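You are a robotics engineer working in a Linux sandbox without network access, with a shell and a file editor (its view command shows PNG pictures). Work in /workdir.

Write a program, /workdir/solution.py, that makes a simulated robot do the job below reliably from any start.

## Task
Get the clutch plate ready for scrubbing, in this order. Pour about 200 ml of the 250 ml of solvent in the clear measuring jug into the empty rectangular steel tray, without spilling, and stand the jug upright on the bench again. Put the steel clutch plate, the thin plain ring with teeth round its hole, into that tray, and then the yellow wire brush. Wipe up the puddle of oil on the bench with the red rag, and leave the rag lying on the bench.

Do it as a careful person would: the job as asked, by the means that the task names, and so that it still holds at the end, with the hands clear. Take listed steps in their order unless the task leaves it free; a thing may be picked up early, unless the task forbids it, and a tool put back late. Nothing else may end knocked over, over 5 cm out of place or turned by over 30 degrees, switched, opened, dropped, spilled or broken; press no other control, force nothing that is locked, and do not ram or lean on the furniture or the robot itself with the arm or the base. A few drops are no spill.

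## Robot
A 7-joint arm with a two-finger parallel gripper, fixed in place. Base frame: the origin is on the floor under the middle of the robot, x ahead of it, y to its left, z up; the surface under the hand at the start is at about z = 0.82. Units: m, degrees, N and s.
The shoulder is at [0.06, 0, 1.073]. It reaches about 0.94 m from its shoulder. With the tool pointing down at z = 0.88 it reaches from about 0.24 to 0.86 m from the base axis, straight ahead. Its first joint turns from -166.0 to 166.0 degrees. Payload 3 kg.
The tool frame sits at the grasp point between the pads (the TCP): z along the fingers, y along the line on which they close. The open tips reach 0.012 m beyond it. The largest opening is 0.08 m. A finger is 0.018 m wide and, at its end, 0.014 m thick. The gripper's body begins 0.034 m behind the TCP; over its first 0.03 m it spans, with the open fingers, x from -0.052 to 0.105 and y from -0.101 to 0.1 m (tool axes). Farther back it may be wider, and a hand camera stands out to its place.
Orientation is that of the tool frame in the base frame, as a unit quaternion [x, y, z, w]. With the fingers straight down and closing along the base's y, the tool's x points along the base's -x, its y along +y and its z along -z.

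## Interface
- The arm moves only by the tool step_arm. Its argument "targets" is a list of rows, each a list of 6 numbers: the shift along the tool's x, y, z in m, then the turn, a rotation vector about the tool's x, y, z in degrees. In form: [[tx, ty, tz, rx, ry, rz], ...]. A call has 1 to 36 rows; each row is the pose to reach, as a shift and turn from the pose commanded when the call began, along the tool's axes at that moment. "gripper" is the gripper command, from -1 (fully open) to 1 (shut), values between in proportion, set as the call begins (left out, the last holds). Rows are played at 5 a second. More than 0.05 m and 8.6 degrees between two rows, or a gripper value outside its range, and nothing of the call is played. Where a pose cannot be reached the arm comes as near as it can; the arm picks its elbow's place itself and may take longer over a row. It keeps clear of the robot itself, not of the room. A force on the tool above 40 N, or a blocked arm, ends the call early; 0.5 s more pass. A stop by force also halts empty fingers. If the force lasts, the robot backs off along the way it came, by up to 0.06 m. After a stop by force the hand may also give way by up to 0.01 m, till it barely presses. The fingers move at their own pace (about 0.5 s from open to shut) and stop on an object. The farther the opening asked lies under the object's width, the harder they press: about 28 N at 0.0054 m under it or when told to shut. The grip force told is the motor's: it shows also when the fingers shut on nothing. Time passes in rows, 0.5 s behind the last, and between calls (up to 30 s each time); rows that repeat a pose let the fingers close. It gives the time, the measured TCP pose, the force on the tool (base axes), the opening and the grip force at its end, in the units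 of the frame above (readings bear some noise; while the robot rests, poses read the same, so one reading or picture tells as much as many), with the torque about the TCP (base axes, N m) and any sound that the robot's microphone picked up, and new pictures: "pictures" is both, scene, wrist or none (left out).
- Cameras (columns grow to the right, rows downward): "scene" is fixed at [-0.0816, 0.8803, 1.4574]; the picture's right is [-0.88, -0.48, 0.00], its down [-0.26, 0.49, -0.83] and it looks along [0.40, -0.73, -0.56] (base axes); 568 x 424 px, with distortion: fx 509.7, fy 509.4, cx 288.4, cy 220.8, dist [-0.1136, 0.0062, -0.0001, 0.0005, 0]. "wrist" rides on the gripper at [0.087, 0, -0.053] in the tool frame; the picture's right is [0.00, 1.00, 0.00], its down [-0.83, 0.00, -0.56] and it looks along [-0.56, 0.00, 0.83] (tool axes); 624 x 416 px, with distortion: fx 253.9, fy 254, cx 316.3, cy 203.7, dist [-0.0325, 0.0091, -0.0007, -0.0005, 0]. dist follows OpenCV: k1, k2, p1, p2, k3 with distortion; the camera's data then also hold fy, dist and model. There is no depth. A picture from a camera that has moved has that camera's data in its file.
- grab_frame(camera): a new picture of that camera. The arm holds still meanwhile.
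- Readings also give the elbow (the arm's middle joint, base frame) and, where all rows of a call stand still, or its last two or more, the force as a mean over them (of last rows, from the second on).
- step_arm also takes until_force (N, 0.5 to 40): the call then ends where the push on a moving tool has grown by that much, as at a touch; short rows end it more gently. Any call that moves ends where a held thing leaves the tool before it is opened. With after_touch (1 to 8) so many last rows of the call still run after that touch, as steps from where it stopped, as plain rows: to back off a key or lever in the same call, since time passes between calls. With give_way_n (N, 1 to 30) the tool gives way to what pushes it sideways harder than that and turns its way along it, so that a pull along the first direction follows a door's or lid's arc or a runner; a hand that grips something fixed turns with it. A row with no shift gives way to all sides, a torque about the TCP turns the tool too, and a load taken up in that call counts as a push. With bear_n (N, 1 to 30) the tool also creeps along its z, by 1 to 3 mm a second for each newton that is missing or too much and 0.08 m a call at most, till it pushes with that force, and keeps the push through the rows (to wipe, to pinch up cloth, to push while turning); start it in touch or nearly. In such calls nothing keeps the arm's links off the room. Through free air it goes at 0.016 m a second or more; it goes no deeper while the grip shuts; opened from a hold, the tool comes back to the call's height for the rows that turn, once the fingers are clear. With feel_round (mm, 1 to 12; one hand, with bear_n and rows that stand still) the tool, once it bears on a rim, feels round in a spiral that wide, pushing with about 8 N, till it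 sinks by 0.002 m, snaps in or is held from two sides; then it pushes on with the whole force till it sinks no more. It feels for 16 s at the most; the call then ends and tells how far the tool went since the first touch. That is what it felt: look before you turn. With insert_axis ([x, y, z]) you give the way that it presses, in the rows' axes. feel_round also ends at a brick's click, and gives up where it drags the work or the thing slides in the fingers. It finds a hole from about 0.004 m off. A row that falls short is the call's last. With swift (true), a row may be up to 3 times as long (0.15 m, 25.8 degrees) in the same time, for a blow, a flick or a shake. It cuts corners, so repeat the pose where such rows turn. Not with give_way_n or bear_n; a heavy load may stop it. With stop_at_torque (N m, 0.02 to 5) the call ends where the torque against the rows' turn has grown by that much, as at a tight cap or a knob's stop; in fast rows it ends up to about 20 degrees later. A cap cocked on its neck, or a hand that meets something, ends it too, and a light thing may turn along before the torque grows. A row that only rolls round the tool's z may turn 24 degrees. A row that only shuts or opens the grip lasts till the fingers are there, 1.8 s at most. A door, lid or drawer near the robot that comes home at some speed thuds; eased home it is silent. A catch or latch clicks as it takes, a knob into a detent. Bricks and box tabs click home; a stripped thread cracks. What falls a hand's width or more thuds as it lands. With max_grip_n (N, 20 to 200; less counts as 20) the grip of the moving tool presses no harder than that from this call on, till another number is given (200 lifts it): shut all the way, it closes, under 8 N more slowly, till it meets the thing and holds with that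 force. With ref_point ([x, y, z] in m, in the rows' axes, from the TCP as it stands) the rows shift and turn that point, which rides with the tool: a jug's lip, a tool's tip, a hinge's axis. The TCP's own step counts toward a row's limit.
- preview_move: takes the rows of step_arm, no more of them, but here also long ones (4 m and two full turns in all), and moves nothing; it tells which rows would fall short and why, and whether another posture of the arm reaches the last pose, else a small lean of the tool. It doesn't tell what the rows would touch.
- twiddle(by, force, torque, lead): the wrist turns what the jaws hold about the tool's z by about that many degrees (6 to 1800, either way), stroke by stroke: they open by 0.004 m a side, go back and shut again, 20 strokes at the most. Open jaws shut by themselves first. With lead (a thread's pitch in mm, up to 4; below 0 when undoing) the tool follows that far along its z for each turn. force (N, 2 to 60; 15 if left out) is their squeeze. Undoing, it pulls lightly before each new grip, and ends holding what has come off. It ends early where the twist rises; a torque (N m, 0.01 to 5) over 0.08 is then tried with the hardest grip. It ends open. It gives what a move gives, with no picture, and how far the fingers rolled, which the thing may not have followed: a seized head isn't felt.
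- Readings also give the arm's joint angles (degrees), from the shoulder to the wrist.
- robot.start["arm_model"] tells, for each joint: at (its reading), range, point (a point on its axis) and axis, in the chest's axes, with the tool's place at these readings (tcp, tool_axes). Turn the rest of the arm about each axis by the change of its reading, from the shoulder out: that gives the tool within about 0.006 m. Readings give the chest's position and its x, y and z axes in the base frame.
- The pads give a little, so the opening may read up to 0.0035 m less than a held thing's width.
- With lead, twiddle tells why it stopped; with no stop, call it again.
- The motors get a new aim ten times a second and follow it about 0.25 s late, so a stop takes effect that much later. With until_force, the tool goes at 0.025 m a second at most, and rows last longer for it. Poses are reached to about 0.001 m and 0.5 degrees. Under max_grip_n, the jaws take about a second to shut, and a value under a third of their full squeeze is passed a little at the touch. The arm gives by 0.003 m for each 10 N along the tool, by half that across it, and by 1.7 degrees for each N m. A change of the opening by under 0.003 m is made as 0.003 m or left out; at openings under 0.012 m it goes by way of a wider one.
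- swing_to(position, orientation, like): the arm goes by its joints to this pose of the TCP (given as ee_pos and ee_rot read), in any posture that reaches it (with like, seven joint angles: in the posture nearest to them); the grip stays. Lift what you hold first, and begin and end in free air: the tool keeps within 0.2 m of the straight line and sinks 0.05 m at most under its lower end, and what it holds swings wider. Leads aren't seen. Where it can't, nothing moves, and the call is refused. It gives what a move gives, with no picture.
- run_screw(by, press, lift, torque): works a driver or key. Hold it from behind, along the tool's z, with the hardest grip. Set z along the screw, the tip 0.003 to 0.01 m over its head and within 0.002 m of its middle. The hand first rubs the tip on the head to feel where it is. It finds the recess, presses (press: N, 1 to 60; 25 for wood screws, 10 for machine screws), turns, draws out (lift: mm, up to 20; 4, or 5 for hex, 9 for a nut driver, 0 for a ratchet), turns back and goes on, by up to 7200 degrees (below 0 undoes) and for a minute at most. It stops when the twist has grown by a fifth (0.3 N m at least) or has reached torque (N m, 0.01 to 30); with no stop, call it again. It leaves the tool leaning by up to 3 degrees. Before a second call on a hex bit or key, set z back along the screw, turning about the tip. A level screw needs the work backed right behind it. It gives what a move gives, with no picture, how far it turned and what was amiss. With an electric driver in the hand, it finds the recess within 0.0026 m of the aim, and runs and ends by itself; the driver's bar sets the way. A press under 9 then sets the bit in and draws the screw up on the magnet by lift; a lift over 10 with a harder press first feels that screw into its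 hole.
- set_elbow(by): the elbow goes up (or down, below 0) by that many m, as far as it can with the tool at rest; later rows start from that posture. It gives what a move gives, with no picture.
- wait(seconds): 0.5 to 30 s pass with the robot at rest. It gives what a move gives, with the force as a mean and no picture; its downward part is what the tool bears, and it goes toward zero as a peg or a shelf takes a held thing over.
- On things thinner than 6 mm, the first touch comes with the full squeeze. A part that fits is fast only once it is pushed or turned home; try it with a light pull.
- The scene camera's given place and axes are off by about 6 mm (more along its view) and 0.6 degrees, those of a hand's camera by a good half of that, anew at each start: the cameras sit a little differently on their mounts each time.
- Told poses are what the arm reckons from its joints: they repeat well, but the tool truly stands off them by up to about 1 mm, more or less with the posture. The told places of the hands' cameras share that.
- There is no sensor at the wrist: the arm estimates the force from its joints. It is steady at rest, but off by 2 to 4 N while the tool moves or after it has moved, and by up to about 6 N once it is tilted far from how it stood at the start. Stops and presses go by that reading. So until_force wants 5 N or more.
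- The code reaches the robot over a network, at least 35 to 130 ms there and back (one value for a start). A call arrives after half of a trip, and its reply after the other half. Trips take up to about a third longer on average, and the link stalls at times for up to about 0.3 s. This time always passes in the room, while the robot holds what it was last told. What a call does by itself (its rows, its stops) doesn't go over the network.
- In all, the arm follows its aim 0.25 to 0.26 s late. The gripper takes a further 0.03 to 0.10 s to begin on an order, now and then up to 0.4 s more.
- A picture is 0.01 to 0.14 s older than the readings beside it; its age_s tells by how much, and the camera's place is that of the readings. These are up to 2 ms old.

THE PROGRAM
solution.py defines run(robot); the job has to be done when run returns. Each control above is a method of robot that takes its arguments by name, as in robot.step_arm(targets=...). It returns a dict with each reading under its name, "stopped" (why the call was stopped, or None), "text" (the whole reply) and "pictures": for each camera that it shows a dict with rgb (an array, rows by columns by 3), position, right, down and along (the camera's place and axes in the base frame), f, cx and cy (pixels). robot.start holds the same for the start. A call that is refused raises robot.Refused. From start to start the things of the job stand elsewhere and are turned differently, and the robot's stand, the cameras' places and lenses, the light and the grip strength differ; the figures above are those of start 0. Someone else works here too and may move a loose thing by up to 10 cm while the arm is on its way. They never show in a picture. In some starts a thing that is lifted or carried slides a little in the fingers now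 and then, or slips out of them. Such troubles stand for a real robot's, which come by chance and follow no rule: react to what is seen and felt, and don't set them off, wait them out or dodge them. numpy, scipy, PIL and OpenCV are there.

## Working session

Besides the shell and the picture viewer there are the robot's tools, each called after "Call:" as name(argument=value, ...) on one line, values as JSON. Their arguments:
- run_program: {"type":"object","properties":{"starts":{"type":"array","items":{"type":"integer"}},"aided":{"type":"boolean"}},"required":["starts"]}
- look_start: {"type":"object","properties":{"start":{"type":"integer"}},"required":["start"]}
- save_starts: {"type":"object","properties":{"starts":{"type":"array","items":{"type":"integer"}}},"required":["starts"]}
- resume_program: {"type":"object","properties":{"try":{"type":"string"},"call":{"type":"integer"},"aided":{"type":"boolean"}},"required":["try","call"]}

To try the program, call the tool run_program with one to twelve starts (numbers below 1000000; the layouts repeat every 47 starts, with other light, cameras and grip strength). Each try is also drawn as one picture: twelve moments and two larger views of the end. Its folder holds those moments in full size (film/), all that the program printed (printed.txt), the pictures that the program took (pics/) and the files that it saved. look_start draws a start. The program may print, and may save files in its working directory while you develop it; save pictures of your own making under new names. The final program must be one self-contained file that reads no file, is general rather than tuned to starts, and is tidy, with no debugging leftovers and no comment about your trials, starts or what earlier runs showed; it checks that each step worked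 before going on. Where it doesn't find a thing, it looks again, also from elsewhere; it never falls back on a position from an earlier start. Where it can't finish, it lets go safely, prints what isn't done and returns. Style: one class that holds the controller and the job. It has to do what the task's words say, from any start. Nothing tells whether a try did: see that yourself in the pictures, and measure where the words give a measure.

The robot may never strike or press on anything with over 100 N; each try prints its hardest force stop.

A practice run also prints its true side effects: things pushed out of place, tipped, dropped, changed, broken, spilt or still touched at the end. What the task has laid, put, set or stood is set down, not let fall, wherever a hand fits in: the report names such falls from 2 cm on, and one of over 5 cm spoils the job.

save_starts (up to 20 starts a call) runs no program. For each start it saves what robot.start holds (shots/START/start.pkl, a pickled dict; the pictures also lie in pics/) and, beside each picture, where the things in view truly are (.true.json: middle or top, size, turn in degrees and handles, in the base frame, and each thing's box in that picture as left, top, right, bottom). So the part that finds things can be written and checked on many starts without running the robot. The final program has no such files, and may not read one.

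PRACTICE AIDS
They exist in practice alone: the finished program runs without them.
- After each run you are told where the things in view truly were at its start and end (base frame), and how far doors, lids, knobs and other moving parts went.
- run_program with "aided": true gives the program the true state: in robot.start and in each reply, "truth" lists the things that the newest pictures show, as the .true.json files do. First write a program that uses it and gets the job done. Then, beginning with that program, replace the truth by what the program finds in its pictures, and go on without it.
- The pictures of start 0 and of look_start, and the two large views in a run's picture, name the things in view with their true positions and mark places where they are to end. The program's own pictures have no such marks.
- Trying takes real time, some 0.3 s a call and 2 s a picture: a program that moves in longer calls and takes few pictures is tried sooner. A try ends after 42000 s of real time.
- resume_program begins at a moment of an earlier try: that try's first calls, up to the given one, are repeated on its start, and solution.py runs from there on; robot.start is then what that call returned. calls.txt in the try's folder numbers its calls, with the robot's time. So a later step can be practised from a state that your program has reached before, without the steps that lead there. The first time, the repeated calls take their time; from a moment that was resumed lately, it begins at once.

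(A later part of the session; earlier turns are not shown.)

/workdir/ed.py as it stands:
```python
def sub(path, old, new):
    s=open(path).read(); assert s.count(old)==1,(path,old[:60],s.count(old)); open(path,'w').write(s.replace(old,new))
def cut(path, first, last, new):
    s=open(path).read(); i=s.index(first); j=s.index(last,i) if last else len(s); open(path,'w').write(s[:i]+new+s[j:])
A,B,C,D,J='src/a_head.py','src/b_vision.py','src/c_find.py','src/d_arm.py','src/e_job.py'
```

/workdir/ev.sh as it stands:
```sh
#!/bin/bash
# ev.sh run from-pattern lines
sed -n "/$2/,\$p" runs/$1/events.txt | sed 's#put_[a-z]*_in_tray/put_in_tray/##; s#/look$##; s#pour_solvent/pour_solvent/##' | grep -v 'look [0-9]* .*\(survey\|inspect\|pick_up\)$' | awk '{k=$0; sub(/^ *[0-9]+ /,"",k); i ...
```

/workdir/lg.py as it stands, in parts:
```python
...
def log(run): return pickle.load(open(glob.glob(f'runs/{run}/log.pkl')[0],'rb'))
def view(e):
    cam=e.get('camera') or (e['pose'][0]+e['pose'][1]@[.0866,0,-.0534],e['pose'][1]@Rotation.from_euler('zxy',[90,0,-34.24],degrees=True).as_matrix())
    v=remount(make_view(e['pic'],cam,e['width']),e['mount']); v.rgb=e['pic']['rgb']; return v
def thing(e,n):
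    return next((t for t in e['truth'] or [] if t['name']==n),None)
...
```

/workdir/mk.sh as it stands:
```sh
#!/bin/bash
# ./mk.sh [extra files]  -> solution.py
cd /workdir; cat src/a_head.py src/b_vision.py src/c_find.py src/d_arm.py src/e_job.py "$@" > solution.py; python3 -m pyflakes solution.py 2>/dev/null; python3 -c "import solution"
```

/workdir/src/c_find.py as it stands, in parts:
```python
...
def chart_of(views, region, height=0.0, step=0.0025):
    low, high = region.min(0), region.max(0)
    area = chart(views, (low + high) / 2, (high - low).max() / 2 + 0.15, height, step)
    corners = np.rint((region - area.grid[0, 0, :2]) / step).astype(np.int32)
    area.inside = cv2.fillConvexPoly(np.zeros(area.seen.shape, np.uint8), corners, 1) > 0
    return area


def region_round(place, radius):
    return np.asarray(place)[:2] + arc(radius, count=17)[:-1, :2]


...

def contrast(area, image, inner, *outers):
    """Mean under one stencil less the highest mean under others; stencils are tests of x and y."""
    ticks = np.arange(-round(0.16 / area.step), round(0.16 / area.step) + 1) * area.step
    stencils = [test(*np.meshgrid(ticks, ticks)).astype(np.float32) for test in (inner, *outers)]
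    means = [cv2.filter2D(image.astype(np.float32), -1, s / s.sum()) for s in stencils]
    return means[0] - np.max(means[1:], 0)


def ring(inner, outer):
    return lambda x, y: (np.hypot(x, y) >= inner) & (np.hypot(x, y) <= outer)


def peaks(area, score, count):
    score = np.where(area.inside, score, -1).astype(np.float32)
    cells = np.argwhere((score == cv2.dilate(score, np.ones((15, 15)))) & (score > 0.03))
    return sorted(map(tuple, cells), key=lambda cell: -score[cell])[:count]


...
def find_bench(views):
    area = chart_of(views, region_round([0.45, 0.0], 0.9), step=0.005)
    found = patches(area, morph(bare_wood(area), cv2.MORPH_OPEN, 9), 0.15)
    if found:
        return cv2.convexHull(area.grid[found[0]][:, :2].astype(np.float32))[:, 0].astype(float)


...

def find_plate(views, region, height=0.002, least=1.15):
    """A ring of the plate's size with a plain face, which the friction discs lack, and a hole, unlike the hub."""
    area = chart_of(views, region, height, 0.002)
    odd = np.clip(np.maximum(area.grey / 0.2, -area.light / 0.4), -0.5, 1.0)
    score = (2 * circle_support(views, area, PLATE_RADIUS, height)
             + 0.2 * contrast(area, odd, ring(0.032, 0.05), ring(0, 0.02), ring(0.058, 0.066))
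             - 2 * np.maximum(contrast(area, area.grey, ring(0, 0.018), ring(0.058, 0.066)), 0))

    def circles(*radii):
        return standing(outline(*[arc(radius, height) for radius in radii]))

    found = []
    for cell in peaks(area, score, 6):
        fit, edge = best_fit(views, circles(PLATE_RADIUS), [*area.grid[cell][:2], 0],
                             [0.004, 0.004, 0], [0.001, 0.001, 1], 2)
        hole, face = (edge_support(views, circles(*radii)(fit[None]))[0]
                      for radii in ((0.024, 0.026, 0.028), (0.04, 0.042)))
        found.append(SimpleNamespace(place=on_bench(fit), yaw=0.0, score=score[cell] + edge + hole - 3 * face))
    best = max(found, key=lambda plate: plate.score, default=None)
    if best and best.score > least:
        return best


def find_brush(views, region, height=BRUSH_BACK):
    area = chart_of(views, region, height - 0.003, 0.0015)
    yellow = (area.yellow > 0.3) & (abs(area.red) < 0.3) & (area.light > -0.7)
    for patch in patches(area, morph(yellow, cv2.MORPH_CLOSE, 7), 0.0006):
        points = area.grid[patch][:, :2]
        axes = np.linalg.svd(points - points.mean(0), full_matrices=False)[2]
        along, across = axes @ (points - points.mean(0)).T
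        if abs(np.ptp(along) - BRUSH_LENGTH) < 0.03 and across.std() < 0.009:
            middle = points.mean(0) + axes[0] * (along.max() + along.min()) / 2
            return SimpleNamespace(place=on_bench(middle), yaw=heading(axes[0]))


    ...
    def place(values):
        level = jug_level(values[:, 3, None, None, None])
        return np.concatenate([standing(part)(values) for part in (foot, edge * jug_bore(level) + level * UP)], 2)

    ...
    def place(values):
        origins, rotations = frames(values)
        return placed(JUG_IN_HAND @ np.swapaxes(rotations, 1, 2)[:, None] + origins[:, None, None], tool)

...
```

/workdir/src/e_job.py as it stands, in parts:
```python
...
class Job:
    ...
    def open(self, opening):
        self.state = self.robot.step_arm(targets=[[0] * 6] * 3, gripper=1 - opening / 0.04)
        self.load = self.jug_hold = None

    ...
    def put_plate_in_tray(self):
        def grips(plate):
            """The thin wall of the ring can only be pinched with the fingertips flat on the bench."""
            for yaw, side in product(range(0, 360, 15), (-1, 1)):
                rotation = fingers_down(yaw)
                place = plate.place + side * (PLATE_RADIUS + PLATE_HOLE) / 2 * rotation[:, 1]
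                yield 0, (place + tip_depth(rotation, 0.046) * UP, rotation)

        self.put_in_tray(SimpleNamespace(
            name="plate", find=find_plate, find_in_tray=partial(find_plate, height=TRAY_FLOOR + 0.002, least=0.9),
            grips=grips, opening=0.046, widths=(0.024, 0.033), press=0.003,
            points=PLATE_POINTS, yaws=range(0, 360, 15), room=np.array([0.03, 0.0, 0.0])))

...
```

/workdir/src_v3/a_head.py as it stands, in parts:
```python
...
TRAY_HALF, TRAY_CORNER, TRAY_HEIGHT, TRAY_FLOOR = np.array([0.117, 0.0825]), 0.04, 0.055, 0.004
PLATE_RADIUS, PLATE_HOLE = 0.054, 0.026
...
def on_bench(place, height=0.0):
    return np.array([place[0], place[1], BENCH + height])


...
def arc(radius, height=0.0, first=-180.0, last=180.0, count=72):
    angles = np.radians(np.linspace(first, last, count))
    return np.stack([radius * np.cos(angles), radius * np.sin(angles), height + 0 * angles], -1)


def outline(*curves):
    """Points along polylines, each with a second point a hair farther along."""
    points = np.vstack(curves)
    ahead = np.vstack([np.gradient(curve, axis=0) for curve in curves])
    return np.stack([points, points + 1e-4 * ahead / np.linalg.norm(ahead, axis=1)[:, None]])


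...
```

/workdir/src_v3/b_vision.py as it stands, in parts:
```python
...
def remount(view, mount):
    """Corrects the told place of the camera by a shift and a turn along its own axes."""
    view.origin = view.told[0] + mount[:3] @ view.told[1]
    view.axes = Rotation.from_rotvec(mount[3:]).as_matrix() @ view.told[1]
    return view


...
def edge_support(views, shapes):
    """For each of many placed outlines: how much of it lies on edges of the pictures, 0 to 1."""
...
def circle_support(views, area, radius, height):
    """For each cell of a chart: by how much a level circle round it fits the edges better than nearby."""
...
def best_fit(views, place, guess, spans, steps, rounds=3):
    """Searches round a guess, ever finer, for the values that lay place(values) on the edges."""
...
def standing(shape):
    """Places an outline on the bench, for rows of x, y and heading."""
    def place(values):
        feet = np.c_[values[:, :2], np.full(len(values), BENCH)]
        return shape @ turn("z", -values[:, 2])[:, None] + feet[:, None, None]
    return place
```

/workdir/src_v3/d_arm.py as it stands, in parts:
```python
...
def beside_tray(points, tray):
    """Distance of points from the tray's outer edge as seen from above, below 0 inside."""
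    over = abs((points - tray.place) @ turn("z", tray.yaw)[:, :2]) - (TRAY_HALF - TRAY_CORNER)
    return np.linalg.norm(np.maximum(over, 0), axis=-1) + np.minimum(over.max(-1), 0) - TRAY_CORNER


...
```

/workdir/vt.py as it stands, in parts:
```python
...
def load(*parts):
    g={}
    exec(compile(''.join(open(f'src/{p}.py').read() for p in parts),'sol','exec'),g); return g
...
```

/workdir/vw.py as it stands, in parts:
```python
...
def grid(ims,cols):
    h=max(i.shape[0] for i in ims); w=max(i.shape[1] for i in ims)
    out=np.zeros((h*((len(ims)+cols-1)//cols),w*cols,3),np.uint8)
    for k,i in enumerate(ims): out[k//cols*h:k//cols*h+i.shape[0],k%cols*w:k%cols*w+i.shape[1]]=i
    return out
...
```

```bash
cd /workdir && cat > t38.py <<'E'
import pickle,numpy as np,itertools
T,F=pickle.load(open('tmp/pl2.pkl','rb')); R=pickle.load(open('tmp/plate.pkl','rb'))
MT=[];MF=[]
for c in R:
    p=np.array(c['prof']); d=dict(id=(c['run'],c['ii'][0]),p=c['p'],edge=c['sup'],hole=p[8:11].mean(),face=p[16:18].mean(),outer=p[27:29].mean(),cs=c['cs'],co=c['co'],so=max(0,c['grey']-.08))
    true=c['dist']<.006 and c['tilt']<10 and c['z']<.8245
    if len(c['ii'])>1: (MT if true else MF if c['dist']>.04 else []).append(d)
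    elif c['dist']>.04: F.append(d)
K=('edge','cs','co','hole','face','outer','so'); M=lambda X: np.array([[c[k] for k in K] for c in X]); t,f,mt,mf=map(M,(T,F,MT,MF))
res=[]
for w in itertools.product([1],[1,2,3,4],[0,.1,.2,.3],[0,.25,.5,1],[0,-.5,-1,-1.5,-2,-3],[0,-.5,-1,-1.5],[-2]):
    w=np.array(w); a,b=t@w,f@w; sd=np.median(a)-np.median(b)
    res.append(((a.min()-b.max())/sd,w,a.min(),b.max(),np.median(a),np.sort(mt@w)[[0,2,3]],np.sort(mf@w)[[-1,-5]]))
np.set_printoptions(precision=2,suppress=True,linewidth=200)
for r in sorted(res,key=lambda r:-r[0])[:14]: print('%.2f'%r[0],r[1],'T %.2f F %.2f med %.2f'%r[2:5],'multi T',r[5],'F',r[6])
E
python3 t38.py
```

```text
0.22 [ 1.   2.   0.   0.   0.  -0.5 -2. ] T 1.16 F 0.94 med 1.54 multi T [0.78 0.95 1.03] F [0.95 0.88]
0.21 [ 1.   2.   0.   0.  -0.5 -0.5 -2. ] T 1.09 F 0.86 med 1.48 multi T [0.69 0.86 0.96] F [0.8  0.73]
0.21 [ 1.    2.    0.    0.25 -0.5   0.   -2.  ] T 1.30 F 1.07 med 1.67 multi T [1.   1.17 1.25] F [1.24 1.17]
0.20 [ 1.    2.    0.    0.25 -0.5  -0.5  -2.  ] T 1.19 F 0.96 med 1.60 multi T [0.84 1.01 1.12] F [1.01 0.91]
0.20 [ 1  2  0  0  0 -1 -2] T 1.04 F 0.83 med 1.46 multi T [0.62 0.8  0.84] F [0.74 0.66]
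0.20 [ 1.   2.   0.1  0.   0.  -0.5 -2. ] T 1.15 F 0.94 med 1.59 multi T [0.78 0.95 1.11] F [0.96 0.89]
0.19 [ 1  2  0  0  0  0 -2] T 1.27 F 1.07 med 1.62 multi T [0.94 1.11 1.16] F [1.18 1.15]
0.19 [ 1.    2.    0.1   0.25 -0.5  -0.5  -2.  ] T 1.18 F 0.96 med 1.65 multi T [0.84 1.01 1.2 ] F [1.01 0.92]
0.19 [ 1.   2.   0.1  0.  -0.5 -0.5 -2. ] T 1.08 F 0.87 med 1.53 multi T [0.69 0.86 1.04] F [0.81 0.74]
0.19 [ 1.   2.   0.   0.  -0.5 -1.  -2. ] T 0.97 F 0.76 med 1.40 multi T [0.53 0.7  0.76] F [0.61 0.46]
0.19 [ 1.   2.   0.1  0.   0.  -1.  -2. ] T 1.04 F 0.83 med 1.52 multi T [0.62 0.79 0.9 ] F [0.76 0.68]
0.19 [ 1.    2.    0.    0.25 -0.5  -1.   -2.  ] T 1.08 F 0.86 med 1.52 multi T [0.67 0.85 0.94] F [0.78 0.66]
0.19 [ 1.   2.   0.   0.  -0.5  0.  -2. ] T 1.19 F 0.99 med 1.56 multi T [0.85 1.02 1.09] F [1.03 0.96]
0.19 [ 1.   1.   0.   0.  -0.5 -0.5 -2. ] T 0.77 F 0.63 med 1.04 multi T [0.52 0.62 0.7 ] F [0.6  0.53]
```

```bash
cd /workdir && python3 - <<'E'
from ed import *
cut(C,'def find_plate(','def find_brush(','''def find_plate(views, region, height=0.002):
    """A clear circle of the plate's size: the friction discs have a patterned face, and the hub has no hole."""
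    area = chart_of(views, region, height, 0.002)
    solid = np.maximum(contrast(area, area.grey, ring(0, 0.018), ring(0.058, 0.066)), 0)
    score = 2 * (circle_support(views, area, PLATE_RADIUS, height) - solid)
    edge = standing(outline(arc(PLATE_RADIUS, height)))
    beside = standing(outline(*[arc(radius, height) for radius in (0.04, 0.042, 0.062, 0.064)]))
    found = []
    for cell in peaks(area, score, 8):
        fit, support = best_fit(views, edge, [*area.grid[cell][:2], 0], [0.004, 0.004, 0], [0.001, 0.001, 1], 2)
        found.append((score[cell] + support - edge_support(views, beside(fit[None]))[0], fit))
    best, fit = max(found, key=lambda pair: pair[0], default=(0, None))
    if best > 0.9:
        return SimpleNamespace(place=on_bench(fit), yaw=0.0, score=best)


''')
sub(C,'''def contrast(area, image, inner, *outers):
    """Mean under one stencil less the highest mean under others; stencils are tests of x and y."""
    ticks = np.arange(-round(0.16 / area.step), round(0.16 / area.step) + 1) * area.step
    stencils = [test(*np.meshgrid(ticks, ticks)).astype(np.float32) for test in (inner, *outers)]
    means = [cv2.filter2D(image.astype(np.float32), -1, s / s.sum()) for s in stencils]
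    return means[0] - np.max(means[1:], 0)''','''def contrast(area, image, inner, outer):
    """For each cell, the mean under one stencil less that under another; stencils are tests of x and y."""
    ticks = np.arange(-round(0.16 / area.step), round(0.16 / area.step) + 1) * area.step
    inner, outer = (test(*np.meshgrid(ticks, ticks)).astype(np.float32) for test in (inner, outer))
    return cv2.filter2D(image.astype(np.float32), -1, inner / inner.sum() - outer / outer.sum())''')
sub(J,"height=TRAY_FLOOR + 0.002, least=0.9)","height=TRAY_FLOOR + 0.002)")
E
sed 's/if best > 0.9:/if fit is not None:/' src/c_find.py > tmp/c_any.py; cat > t39.py <<'E'
from lg import *
import glob
exec(open('tmp/c_any.py').read())
out=[];neg=[];mu=[]
for d in sorted(glob.glob('runs/02[0456]_*')+glob.glob('runs/019_*')):
    L=pickle.load(open(d+'/log.pkl','rb'))
    vs=[remount(view(L[i]),L[5]['mount']) for i in range(5)]; t=next(filter(None,[thing(L[i],'steel clutch plate') for i in range(5)]))
    f=find_plate(vs,find_bench(vs)); mu.append((round(float(f.score),2),round(float(np.linalg.norm(f.place[:2]-t['centre'][:2]))*1e3),d[5:]))
    for i,e in enumerate(L):
        if not e['tray']: continue
        t=thing(e,'steel clutch plate')
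        if 'put_plate' in e['tag'] and 'is_in_tray' in e['tag']:
            f=find_plate([view(e)],region_round(e['tray'].place,.09),.006)
            inside=t and beside_tray(np.array(t['centre']),e['tray'])<-.02
            (out if inside else neg).append(round(float(f.score),2) if f else None)
print(sorted(out)); print(neg); print(sorted(mu)[:8], max(m[1] for m in mu), len(mu))
E
python3 t39.py
```

```text
[1.17, 1.18, 1.22, 1.22, 1.23, 1.24, 1.28, 1.3, 1.3, 1.31, 1.33, 1.33, 1.34, 1.34, 1.35, 1.36, 1.36, 1.36, 1.37, 1.37, 1.38, 1.38, 1.41, 1.42, 1.43, 1.44, 1.44, 1.45, 1.45, 1.46, 1.5, 1.52, 1.54, 1.56, 1.59, 1.61, 1.61]
[0.47, 0.53, 0.57, 0.54, 0.46, 0.54, 0.5, 0.47, 0.5, 0.51, 0.52, 0.54, 0.52, 0.53, 0.52, 0.52, 0.52, 0.49, 0.42, 0.48]
[(0.65, 646, '019_start51'), (0.96, 2, '019_start5'), (0.96, 2, '025_start5'), (0.96, 3, '026_start5'), (1.0, 1, '024_start16'), (1.01, 1, '020_start16'), (1.02, 1, '025_start46'), (1.02, 1, '026_start26')] 646 42
```

```bash
cd /workdir && python3 - <<'E'
from ed import *
sub(C,'''    if best > 0.9:
        return SimpleNamespace(place=on_bench(fit), yaw=0.0, score=best)''','''    if best > (0.9 if len(views) == 1 else 0.75):       # the many views are far ones; a close look follows
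        return SimpleNamespace(place=on_bench(fit), yaw=0.0)''')
E
./mk.sh src/z_dev.py
```

```text
(no output)
```

Call:
run_program(starts=[1,28,29,31,32,33,34,35,36,38,39,41], aided=true)

```text
start 1: the program ran to its end; ended at 389 s after 274 calls; force stops 0; side effects: none; picture: runs/028_start1/film.png
truly, at the start (base frame, m): measuring jug middle [0.349, 0.374, 0.892], turned -47.0 degrees; wash tray middle [0.658, 0.29, 0.847], turned 135.0 degrees; workbench top top [0.663, 0.338, 0.82], turned -45.0 degrees; steel clutch plate middle [0.625, -0.095, 0.821], turned -40.0 degrees; yellow wire brush middle [0.287, 0.293, 0.826], turned 142.0 degrees; red rag middle [0.877, 0.142, 0.823], its own corners [[0.904, -0.021, 0.821], [1.033, 0.157, 0.821], [0.849, 0.302, 0.821], [0.712, 0.122, 0.821]], 99% lying open
truly, at the end (base frame, m): measuring jug middle [0.296, 0.561, 0.892], turned -22.0 degrees; wash tray middle [0.658, 0.29, 0.847], turned 135.0 degrees; workbench top top [0.663, 0.338, 0.82], turned -45.0 degrees; yellow wire brush middle [0.662, 0.288, 0.831], turned 134.0 degrees; red rag middle [0.845, 0.086, 0.83], its own corners [[0.75, 0.009, 0.821], [0.868, 0.059, 0.821], [0.819, 0.186, 0.821], [0.778, 0.109, 0.821]], 38% lying open; clutch hub middle [0.741, 0.416, 0.837], turned 45.0 degrees; oil dish middle [0.882, 0.359, 0.838], turned 45.0 degrees
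truly, parts that move: degreaser spray trigger turns from 0 (shut) to 20 (open) degrees: -0 at the start, -0 to -0 on the way, -0 at the end
The job is done.

start 28: the program ran to its end; ended at 290 s after 198 calls; force stops 0; side effects: none; picture: runs/028_start28/film.png
truly, at the start (base frame, m): measuring jug middle [0.198, 0.379, 0.892], turned -175.0 degrees; wash tray middle [0.587, 0.29, 0.847], turned 135.0 degrees; workbench top top [0.593, 0.338, 0.82], turned -45.0 degrees; steel clutch plate middle [0.549, -0.022, 0.821], turned 28.0 degrees; yellow wire brush middle [0.362, 0.148, 0.826], turned 72.0 degrees; red rag middle [0.806, 0.142, 0.823], its own corners [[0.833, -0.021, 0.821], [0.962, 0.157, 0.821], [0.778, 0.302, 0.821], [0.642, 0.122, 0.821]], 99% lying open
truly, at the end (base frame, m): measuring jug middle [0.254, 0.388, 0.892], turned -25.0 degrees; wash tray middle [0.589, 0.288, 0.847], turned 135.0 degrees; workbench top top [0.593, 0.338, 0.82], turned -45.0 degrees; yellow wire brush middle [0.591, 0.284, 0.831], turned 135.0 degrees; red rag middle [0.752, 0.08, 0.829], its own corners [[0.732, -0.034, 0.821], [0.766, 0.155, 0.821], [0.731, 0.173, 0.826], [0.654, 0.042, 0.821]], 43% lying open; clutch hub middle [0.67, 0.416, 0.837], turned 45.0 degrees; oil dish middle [0.812, 0.359, 0.838], turned 45.0 degrees
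The job is done.

start 29: the program ran to its end; ended at 307 s after 208 calls; force stops 0; side effects: none; picture: runs/028_start29/film.png
truly, at the start (base frame, m): measuring jug middle [0.255, 0.304, 0.892], turned 67.0 degrees; wash tray middle [0.622, 0.255, 0.847], turned 135.0 degrees; workbench top top [0.628, 0.303, 0.82], turned -45.0 degrees; steel clutch plate middle [0.742, -0.174, 0.821], turned 123.0 degrees; yellow wire brush middle [0.372, 0.173, 0.826], turned 36.0 degrees; red rag middle [0.841, 0.107, 0.823], its own corners [[0.868, -0.057, 0.821], [0.998, 0.121, 0.821], [0.813, 0.267, 0.821], [0.677, 0.087, 0.821]], 99% lying open; clutch hub middle [0.706, 0.38, 0.837], turned 45.0 degrees
truly, at the end (base frame, m): measuring jug middle [0.206, 0.356, 0.892], turned -21.0 degrees; wash tray middle [0.623, 0.254, 0.847], turned 135.0 degrees; workbench top top [0.628, 0.303, 0.82], turned -45.0 degrees; yellow wire brush middle [0.625, 0.25, 0.831], turned 136.0 degrees; red rag middle [0.786, 0.08, 0.827], its own corners [[0.847, -0.036, 0.821], [0.869, 0.168, 0.821], [0.706, 0.139, 0.821], [0.675, 0.021, 0.821]], 52% lying open; clutch hub middle [0.706, 0.38, 0.837], turned 45.0 degrees; oil dish middle [0.847, 0.324, 0.838], turned 45.0 degrees
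The job is done.

start 31: the program ran to its end; ended at 289 s after 196 calls; force stops 0; side effects: none; picture: runs/028_start31/film.png
truly, at the start (base frame, m): measuring jug middle [0.393, 0.182, 0.892], turned -94.0 degrees; wash tray middle [0.62, -0.21, 0.847], turned 90.0 degrees; workbench top top [0.658, -0.18, 0.82], turned -90.0 degrees; steel clutch plate middle [0.332, -0.209, 0.821], turned 109.0 degrees; yellow wire brush middle [0.356, -0.021, 0.826], turned -66.0 degrees; red rag middle [0.67, -0.47, 0.823], its own corners [[0.574, -0.604, 0.821], [0.791, -0.57, 0.821], [0.764, -0.336, 0.821], [0.54, -0.367, 0.821]], 99% lying open
truly, at the end (base frame, m): measuring jug middle [0.399, 0.232, 0.892], turned -53.0 degrees; wash tray middle [0.62, -0.21, 0.847], turned 90.0 degrees; workbench top top [0.658, -0.18, 0.82], turned -90.0 degrees; yellow wire brush middle [0.619, -0.206, 0.831], turned -90.0 degrees; red rag middle [0.61, -0.474, 0.829], its own corners [[0.523, -0.534, 0.821], [0.703, -0.514, 0.821], [0.573, -0.357, 0.821], [0.516, -0.433, 0.821]], 46% lying open; clutch hub middle [0.768, -0.18, 0.837], turned 0.0 degrees; oil dish middle [0.828, -0.32, 0.838], turned 0.0 degrees
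The job is done.

start 32: the program ran to its end; ended at 311 s after 205 calls; force stops 0; side effects: none; picture: runs/028_start32/film.png
truly, at the start (base frame, m): measuring jug middle [0.1, 0.471, 0.892], turned -95.0 degrees; wash tray middle [0.552, 0.325, 0.847], turned 135.0 degrees; workbench top top [0.557, 0.373, 0.82], turned -45.0 degrees; steel clutch plate middle [0.669, -0.02, 0.821], turned -160.0 degrees; yellow wire brush middle [0.346, 0.173, 0.826], turned -153.0 degrees; red rag middle [0.771, 0.177, 0.823], its own corners [[0.798, 0.014, 0.821], [0.927, 0.192, 0.821], [0.743, 0.338, 0.821], [0.606, 0.157, 0.821]], 99% lying open; friction disc middle [0.344, 0.544, 0.828], turned 71.0 degrees; friction disc middle [0.343, 0.545, 0.825], turned 58.0 degrees; friction disc middle [0.342, 0.547, 0.822], turned 45.0 degrees; clutch basket middle [0.448, 0.667, 0.84], turned 45.0 degrees
truly, at the end (base frame, m): measuring jug middle [0.128, 0.479, 0.892], turned -6.0 degrees; wash tray middle [0.552, 0.325, 0.847], turned 135.0 degrees; workbench top top [0.557, 0.373, 0.82], turned -45.0 degrees; steel clutch plate middle [0.549, 0.323, 0.825], turned -131.0 degrees; yellow wire brush middle [0.549, 0.327, 0.831], turned -45.0 degrees; red rag middle [0.742, 0.16, 0.828], its own corners [[0.755, 0.042, 0.821], [0.741, 0.24, 0.821], [0.628, 0.206, 0.821], [0.657, 0.09, 0.821]], 50% lying open; clutch hub middle [0.635, 0.451, 0.837], turned 45.0 degrees; oil dish middle [0.776, 0.394, 0.838], turned 45.0 degrees
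The job is done.

start 33: the program ran to its end; ended at 339 s after 225 calls; force stops 0; side effects: steel plate was dropped, not set down; steel clutch plate was let fall 5 cm into its place; picture: runs/028_start33/film.png
truly, at the start (base frame, m): measuring jug middle [0.218, 0.288, 0.892], turned 140.0 degrees; wash tray middle [0.552, 0.325, 0.847], turned 135.0 degrees; workbench top top [0.557, 0.373, 0.82], turned -45.0 degrees; steel clutch plate middle [0.71, -0.107, 0.821], turned -68.0 degrees; yellow wire brush middle [0.467, 0.066, 0.826], turned 120.0 degrees; red rag middle [0.771, 0.177, 0.823], its own corners [[0.798, 0.014, 0.821], [0.927, 0.192, 0.821], [0.743, 0.338, 0.821], [0.606, 0.158, 0.821]], 99% lying open
truly, at the end (base frame, m): measuring jug middle [0.259, 0.323, 0.892], turned -30.0 degrees; wash tray middle [0.552, 0.325, 0.847], turned 135.0 degrees; workbench top top [0.557, 0.373, 0.82], turned -45.0 degrees; yellow wire brush middle [0.547, 0.327, 0.83], turned -45.0 degrees; red rag middle [0.729, 0.104, 0.828], its own corners [[0.659, 0.02, 0.821], [0.838, 0.127, 0.821], [0.657, 0.203, 0.821], [0.632, 0.08, 0.821]], 50% lying open; clutch hub middle [0.635, 0.451, 0.837], turned 45.0 degrees; oil dish middle [0.776, 0.395, 0.838], turned 45.0 degrees
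The job is done.

start 34: the program ran to its end; ended at 288 s after 212 calls; force stops 0; side effects: none; picture: runs/028_start34/film.png
truly, at the start (base frame, m): measuring jug middle [0.308, 0.47, 0.892], turned 135.0 degrees; wash tray middle [0.587, 0.36, 0.847], turned 135.0 degrees; workbench top top [0.593, 0.409, 0.82], turned -45.0 degrees; steel clutch plate middle [0.426, 0.105, 0.821], turned -64.0 degrees; yellow wire brush middle [0.27, 0.366, 0.826], turned 139.0 degrees; red rag middle [0.806, 0.212, 0.823], its own corners [[0.833, 0.049, 0.821], [0.963, 0.227, 0.821], [0.778, 0.373, 0.821], [0.642, 0.193, 0.821]], 99% lying open
truly, at the end (base frame, m): measuring jug middle [0.236, 0.611, 0.892], turned -60.0 degrees; wash tray middle [0.587, 0.36, 0.847], turned 135.0 degrees; workbench top top [0.593, 0.409, 0.82], turned -45.0 degrees; yellow wire brush middle [0.588, 0.356, 0.831], turned 136.0 degrees; red rag middle [0.747, 0.184, 0.828], its own corners [[0.71, 0.051, 0.825], [0.811, 0.242, 0.821], [0.687, 0.204, 0.821], [0.681, 0.15, 0.821]], 30% lying open; clutch hub middle [0.67, 0.486, 0.837], turned 45.0 degrees; oil dish middle [0.812, 0.43, 0.838], turned 45.0 degrees
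The job is done.

start 35: the program ran to its end; ended at 293 s after 199 calls; force stops 0; side effects: none; picture: runs/028_start35/film.png
truly, at the start (base frame, m): measuring jug middle [0.16, 0.33, 0.892], turned 50.0 degrees; wash tray middle [0.552, 0.325, 0.847], turned 135.0 degrees; workbench top top [0.557, 0.373, 0.82], turned -45.0 degrees; steel clutch plate middle [0.591, -0.076, 0.821], turned 153.0 degrees; yellow wire brush middle [0.343, 0.227, 0.826], turned 34.0 degrees; red rag middle [0.771, 0.177, 0.823], its own corners [[0.798, 0.014, 0.821], [0.927, 0.192, 0.821], [0.743, 0.338, 0.821], [0.606, 0.157, 0.821]], 99% lying open
truly, at the end (base frame, m): measuring jug middle [0.16, 0.395, 0.892], turned -12.0 degrees; wash tray middle [0.556, 0.321, 0.847], turned 135.0 degrees; workbench top top [0.557, 0.373, 0.82], turned -45.0 degrees; yellow wire brush middle [0.559, 0.317, 0.831], turned 135.0 degrees; red rag middle [0.729, 0.134, 0.831], its own corners [[0.701, 0.029, 0.821], [0.794, 0.125, 0.821], [0.706, 0.237, 0.821], [0.633, 0.077, 0.821]], 45% lying open; clutch hub middle [0.635, 0.451, 0.837], turned 45.0 degrees; oil dish middle [0.776, 0.394, 0.838], turned 45.0 degrees
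The job is done.

start 36: the program ran to its end; ended at 308 s after 208 calls; force stops 0; side effects: none; picture: runs/028_start36/film.png
truly, at the start (base frame, m): measuring jug middle [0.343, 0.435, 0.892], turned 135.0 degrees; wash tray middle [0.622, 0.325, 0.847], turned 135.0 degrees; workbench top top [0.628, 0.373, 0.82], turned -45.0 degrees; steel clutch plate middle [0.66, 0.008, 0.821], turned 28.0 degrees; yellow wire brush middle [0.241, 0.392, 0.826], turned -56.0 degrees; red rag middle [0.842, 0.177, 0.823], its own corners [[0.868, 0.014, 0.821], [0.998, 0.192, 0.821], [0.813, 0.338, 0.821], [0.677, 0.157, 0.821]], 99% lying open
truly, at the end (base frame, m): measuring jug middle [0.196, 0.646, 0.892], turned -10.0 degrees; wash tray middle [0.622, 0.325, 0.847], turned 135.0 degrees; workbench top top [0.628, 0.373, 0.82], turned -45.0 degrees; yellow wire brush middle [0.62, 0.327, 0.831], turned -46.0 degrees; red rag middle [0.783, 0.115, 0.827], its own corners [[0.765, 0.015, 0.821], [0.89, 0.14, 0.821], [0.68, 0.193, 0.821], [0.669, 0.098, 0.821]], 52% lying open; clutch hub middle [0.706, 0.451, 0.837], turned 45.0 degrees; oil dish middle [0.847, 0.394, 0.838], turned 45.0 degrees
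truly, parts that move: degreaser spray trigger turns from 0 (shut) to 20 (open) degrees: -0 at the start, -0 to -0 on the way, -0 at the end
The job is done.

start 38: the program ran to its end; ended at 300 s after 211 calls; force stops 0; side effects: none; picture: runs/028_start38/film.png
truly, at the start (base frame, m): measuring jug middle [0.343, 0.435, 0.892], turned 135.0 degrees; wash tray middle [0.622, 0.325, 0.847], turned 135.0 degrees; workbench top top [0.628, 0.373, 0.82], turned -45.0 degrees; steel clutch plate middle [0.647, -0.072, 0.821], turned -101.0 degrees; yellow wire brush middle [0.301, 0.307, 0.826], turned -36.0 degrees; red rag middle [0.842, 0.177, 0.823], its own corners [[0.868, 0.014, 0.821], [0.998, 0.192, 0.821], [0.813, 0.338, 0.821], [0.677, 0.157, 0.821]], 99% lying open; friction disc middle [0.415, 0.544, 0.828], turned 71.0 degrees; friction disc middle [0.414, 0.545, 0.825], turned 58.0 degrees; friction disc middle [0.412, 0.547, 0.822], turned 45.0 degrees
truly, at the end (base frame, m): measuring jug middle [0.252, 0.559, 0.892], turned -17.0 degrees; wash tray middle [0.622, 0.325, 0.847], turned 135.0 degrees; workbench top top [0.628, 0.373, 0.82], turned -45.0 degrees; yellow wire brush middle [0.621, 0.328, 0.83], turned -44.0 degrees; red rag middle [0.796, 0.105, 0.829], its own corners [[0.767, -0.012, 0.821], [0.86, 0.128, 0.823], [0.711, 0.196, 0.821], [0.688, 0.054, 0.821]], 60% lying open; clutch hub middle [0.706, 0.451, 0.837], turned 45.0 degrees; oil dish middle [0.847, 0.394, 0.838], turned 45.0 degrees
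The job is done.

start 39: the program ran to its end; ended at 314 s after 221 calls; force stops 0; side effects: none; picture: runs/028_start39/film.png
truly, at the start (base frame, m): measuring jug middle [0.227, 0.473, 0.892], turned -50.0 degrees; wash tray middle [0.587, 0.431, 0.847], turned 135.0 degrees; workbench top top [0.593, 0.479, 0.82], turned -45.0 degrees; steel clutch plate middle [0.426, 0.188, 0.821], turned 167.0 degrees; yellow wire brush middle [0.304, 0.303, 0.826], turned -93.0 degrees; red rag middle [0.806, 0.283, 0.823], its own corners [[0.833, 0.12, 0.821], [0.963, 0.298, 0.821], [0.778, 0.444, 0.821], [0.642, 0.264, 0.821]], 99% lying open
truly, at the end (base frame, m): measuring jug middle [0.198, 0.537, 0.892], turned -14.0 degrees; wash tray middle [0.587, 0.431, 0.847], turned 135.0 degrees; workbench top top [0.593, 0.479, 0.82], turned -45.0 degrees; yellow wire brush middle [0.585, 0.433, 0.831], turned -45.0 degrees; red rag middle [0.767, 0.252, 0.828], its own corners [[0.726, 0.165, 0.821], [0.793, 0.291, 0.821], [0.684, 0.333, 0.821], [0.652, 0.215, 0.821]], 42% lying open; clutch hub middle [0.67, 0.557, 0.837], turned 45.0 degrees; oil dish middle [0.812, 0.5, 0.838], turned 45.0 degrees
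The job is done.

start 41: the program ran to its end; ended at 315 s after 199 calls; force stops 0; side effects: none; picture: runs/028_start41/film.png
truly, at the start (base frame, m): measuring jug middle [0.378, 0.085, 0.892], turned 71.0 degrees; wash tray middle [0.57, -0.26, 0.847], turned 90.0 degrees; workbench top top [0.608, -0.23, 0.82], turned -90.0 degrees; steel clutch plate middle [0.323, -0.472, 0.821], turned 46.0 degrees; yellow wire brush middle [0.305, -0.211, 0.826], turned -168.0 degrees; red rag middle [0.62, -0.52, 0.823], its own corners [[0.524, -0.654, 0.821], [0.741, -0.62, 0.821], [0.714, -0.386, 0.821], [0.49, -0.417, 0.821]], 99% lying open
truly, at the end (base frame, m): measuring jug middle [0.426, 0.11, 0.892], turned -71.0 degrees; wash tray middle [0.57, -0.26, 0.847], turned 90.0 degrees; workbench top top [0.608, -0.23, 0.82], turned -90.0 degrees; yellow wire brush middle [0.57, -0.259, 0.83], turned -91.0 degrees; red rag middle [0.562, -0.515, 0.829], its own corners [[0.497, -0.64, 0.821], [0.583, -0.499, 0.821], [0.567, -0.428, 0.821], [0.463, -0.45, 0.821]], 46% lying open; clutch hub middle [0.718, -0.23, 0.837], turned 0.0 degrees; oil dish middle [0.778, -0.37, 0.838], turned 0.0 degrees
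The job is done.
```

```bash
cd /workdir; python3 sm.py 028; ./ev.sh 028_start33 put_plate 14; ./ev.sh 028_start1 put_plate 24; python3 - <<'E'
import pickle,numpy as np
for s in (28,35,29):
    L=pickle.load(open(f'runs/028_start{s}/log.pkl','rb')); last=None
    for i,e in enumerate(L):
        t=next((t for t in e['truth'] if t['name']=='wash tray'),None)
        if t and t['centre']!=last: print(s,i,e['tag'],round(e['time']),t['centre'],e['tray'] and e['tray'].place.round(4)); last=t['centre']
E
```

```text
028_start1 t 387 looks 45 ml [245, 43] top 17.2 79.0 true [78] shuts 7 short 0 154 move-fail pick_up LOST 176 move-fail travel LOST 204 move-fail lower_into_tray LOST | ok
028_start28 t 288 looks 37 ml [248, 61] top 27.5 76.6 true [77] shuts 4 short 0 | ok
028_start29 t 305 looks 37 ml [243, 60] top 1.9 77.6 true [77] shuts 4 short 0 | ok
028_start31 t 287 looks 37 ml [242, 58] top 1.4 78.1 true [77] shuts 4 short 0 | ok
028_start32 t 309 looks 37 ml [247, 63] top 1.4 78.6 true [77] shuts 4 short 0 | ok
028_start33 t 337 looks 39 ml [250, 62] top 15.5 77.9 true [77] shuts 5 short 1 166 move-fail lower_into_tray LOST 197 move-fail travel LOST | ok
028_start34 t 286 looks 37 ml [241, 50] top 1.7 78.4 true [77] shuts 4 short 2 | ok
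028_start35 t 291 looks 37 ml [247, 52] top 21.7 78.0 true [77] shuts 4 short 0 | ok
028_start36 t 306 looks 37 ml [244, 49] top 30.8 78.4 true [77] shuts 4 short 0 | ok
028_start38 t 298 looks 37 ml [244, 58] top 4.3 77.2 true [77] shuts 4 short 0 | ok
028_start39 t 312 looks 42 ml [248, 57] top 1.4 77.9 true [77] shuts 4 short 0 142 JUG SLID | ok
028_start41 t 312 looks 37 ml [241, 40] top 12.8 78.5 true [78] shuts 4 short 1 | ok
  156 shut pick_up [0.729, -0.143, 0.833] 42 w 0.029 32.6 j3 4.6
  166   move-fail lower_into_tray [0.589, 0.314, 0.854] [0.59, 0.314, 0.853] w 0.0 stopped in row 10: the held thing left the tool; the commanded pose is
  166 open [0.589, 0.314, 0.854] 44 w 0.0
  193 shut pick_up [0.464, 0.071, 0.834] 108 w 0.014 31.5 j3 -1.2
  197   move-fail lower_into_tray/travel [0.437, 0.212, 0.866] [0.438, 0.212, 0.865] w 0.0 stopped in row 8: the held thing left the tool; the commanded pose is 
  197 open [0.437, 0.212, 0.866] 105 w 0.0
  222 shut pick_up [0.455, 0.181, 0.838] -69 w 0.014 32.0 j3 0.1
  238 open [0.55, 0.324, 0.845] 102 w 0.014
  296 shut wipe_oil/pinch_rag [0.767, 0.166, 0.834] 0 w 0.006 5.8 j3 -1.3
  328 open [0.745, 0.107, 0.835] 0 w 0.003
  153 shut pick_up [0.645, -0.129, 0.832] 43 w 0.029 29.1 j3 2.8
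  154   move-fail pick_up [0.645, -0.129, 0.854] [0.645, -0.129, 0.862] w 0.0 stopped in row 4: the held thing left the tool; the commanded pose is 
  154 open [0.645, -0.129, 0.854] 43 w 0.0
  172 shut pick_up [0.623, -0.127, 0.832] 13 w 0.029 29.1 j3 -0.9
  176   move-fail lower_into_tray/travel [0.624, 0.006, 0.867] [0.582, 0.168, 0.862] w 0.0 stopped in row 9: the held thing left the tool; the commanded pose is 
  176 open [0.624, 0.006, 0.867] 32 w 0.0
  198 shut pick_up [0.647, 0.005, 0.832] 75 w 0.03 28.5 j3 1.3
  204   move-fail lower_into_tray [0.642, 0.222, 0.896] [0.696, 0.28, 0.854] w 0.0 stopped in row 6: the held thing left the tool; the commanded pose is 
  204 open [0.642, 0.222, 0.896] 54 w 0.0
  237 shut pick_up [0.583, 0.166, 0.832] 28 w 0.029 28.9 j3 1.4
  246 open [0.696, 0.279, 0.843] 51 w 0.029
  276 shut pick_up [0.282, 0.298, 0.835] 87 w 0.014 28.5 j3 -0.5
  286 open [0.657, 0.292, 0.844] 109 w 0.014
  346 shut wipe_oil/pinch_rag [0.848, 0.133, 0.834] 30 w 0.007 4.9 j3 3.3
  378 open [0.851, 0.07, 0.837] 0 w 0.002
28 0 pour_solvent/pour_solvent/measure_jug/search/survey 5 [0.587, 0.29, 0.847] None
28 27 put_brush_in_tray/put_in_tray/is_in_tray/inspect 204 [0.589, 0.288, 0.847] [0.5863 0.2897 0.82  ]
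35 0 pour_solvent/pour_solvent/measure_jug/search/survey 5 [0.552, 0.325, 0.847] None
35 27 put_brush_in_tray/put_in_tray/is_in_tray/inspect 209 [0.556, 0.321, 0.847] [0.5513 0.3248 0.82  ]
29 0 pour_solvent/pour_solvent/measure_jug/search/survey 6 [0.622, 0.255, 0.847] None
29 27 put_brush_in_tray/put_in_tray/is_in_tray/inspect 220 [0.623, 0.254, 0.847] [0.6217 0.2543 0.82  ]
```

```bash
cd /workdir && ls && cat mk.sh && wc -l src/*.py
```

```text
avg.py
base.py
cal.py
camlib.py
col.py
dv.py
e1.py
e2.py
e3.py
e4.py
e5.py
e6.py
e7.py
e8.py
ed.py
ev.sh
lg.py
mk.sh
montage.py
mounts.pkl
pics
runs
shots
sm.py
solution.py
src
src_v1
src_v2
src_v3
start0
t1.py
t10.py
t11.py
t12.py
t13.py
t13b.py
t14.py
t15.py
t16.py
t17.py
t18.py
t19.py
t2.py
t20.py
t21.py
t22.py
t23.py
t24.py
t25.py
t26.py
t27.py
t28.py
t29.py
t3.py
t30.py
t31.py
t32.py
t33.py
t34.py
t35.py
t36.py
t37.py
t38.py
t39.py
t4.py
t5.py
t6.py
t7.py
t8.py
t9.py
th.pkl
tmp
truthlib.py
unw.py
vt.py
vw.py
#!/bin/bash
# ./mk.sh [extra files]  -> solution.py
cd /workdir; cat src/a_head.py src/b_vision.py src/c_find.py src/d_arm.py src/e_job.py "$@" > solution.py; python3 -m pyflakes solution.py 2>/dev/null; python3 -c "import solution"
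  135 src/a_head.py
  171 src/b_vision.py
  208 src/c_find.py
  134 src/d_arm.py
  605 src/e_job.py
   48 src/z_dev.py
    8 src/z_dump.py
   13 src/z_fill.py
 1322 total
```

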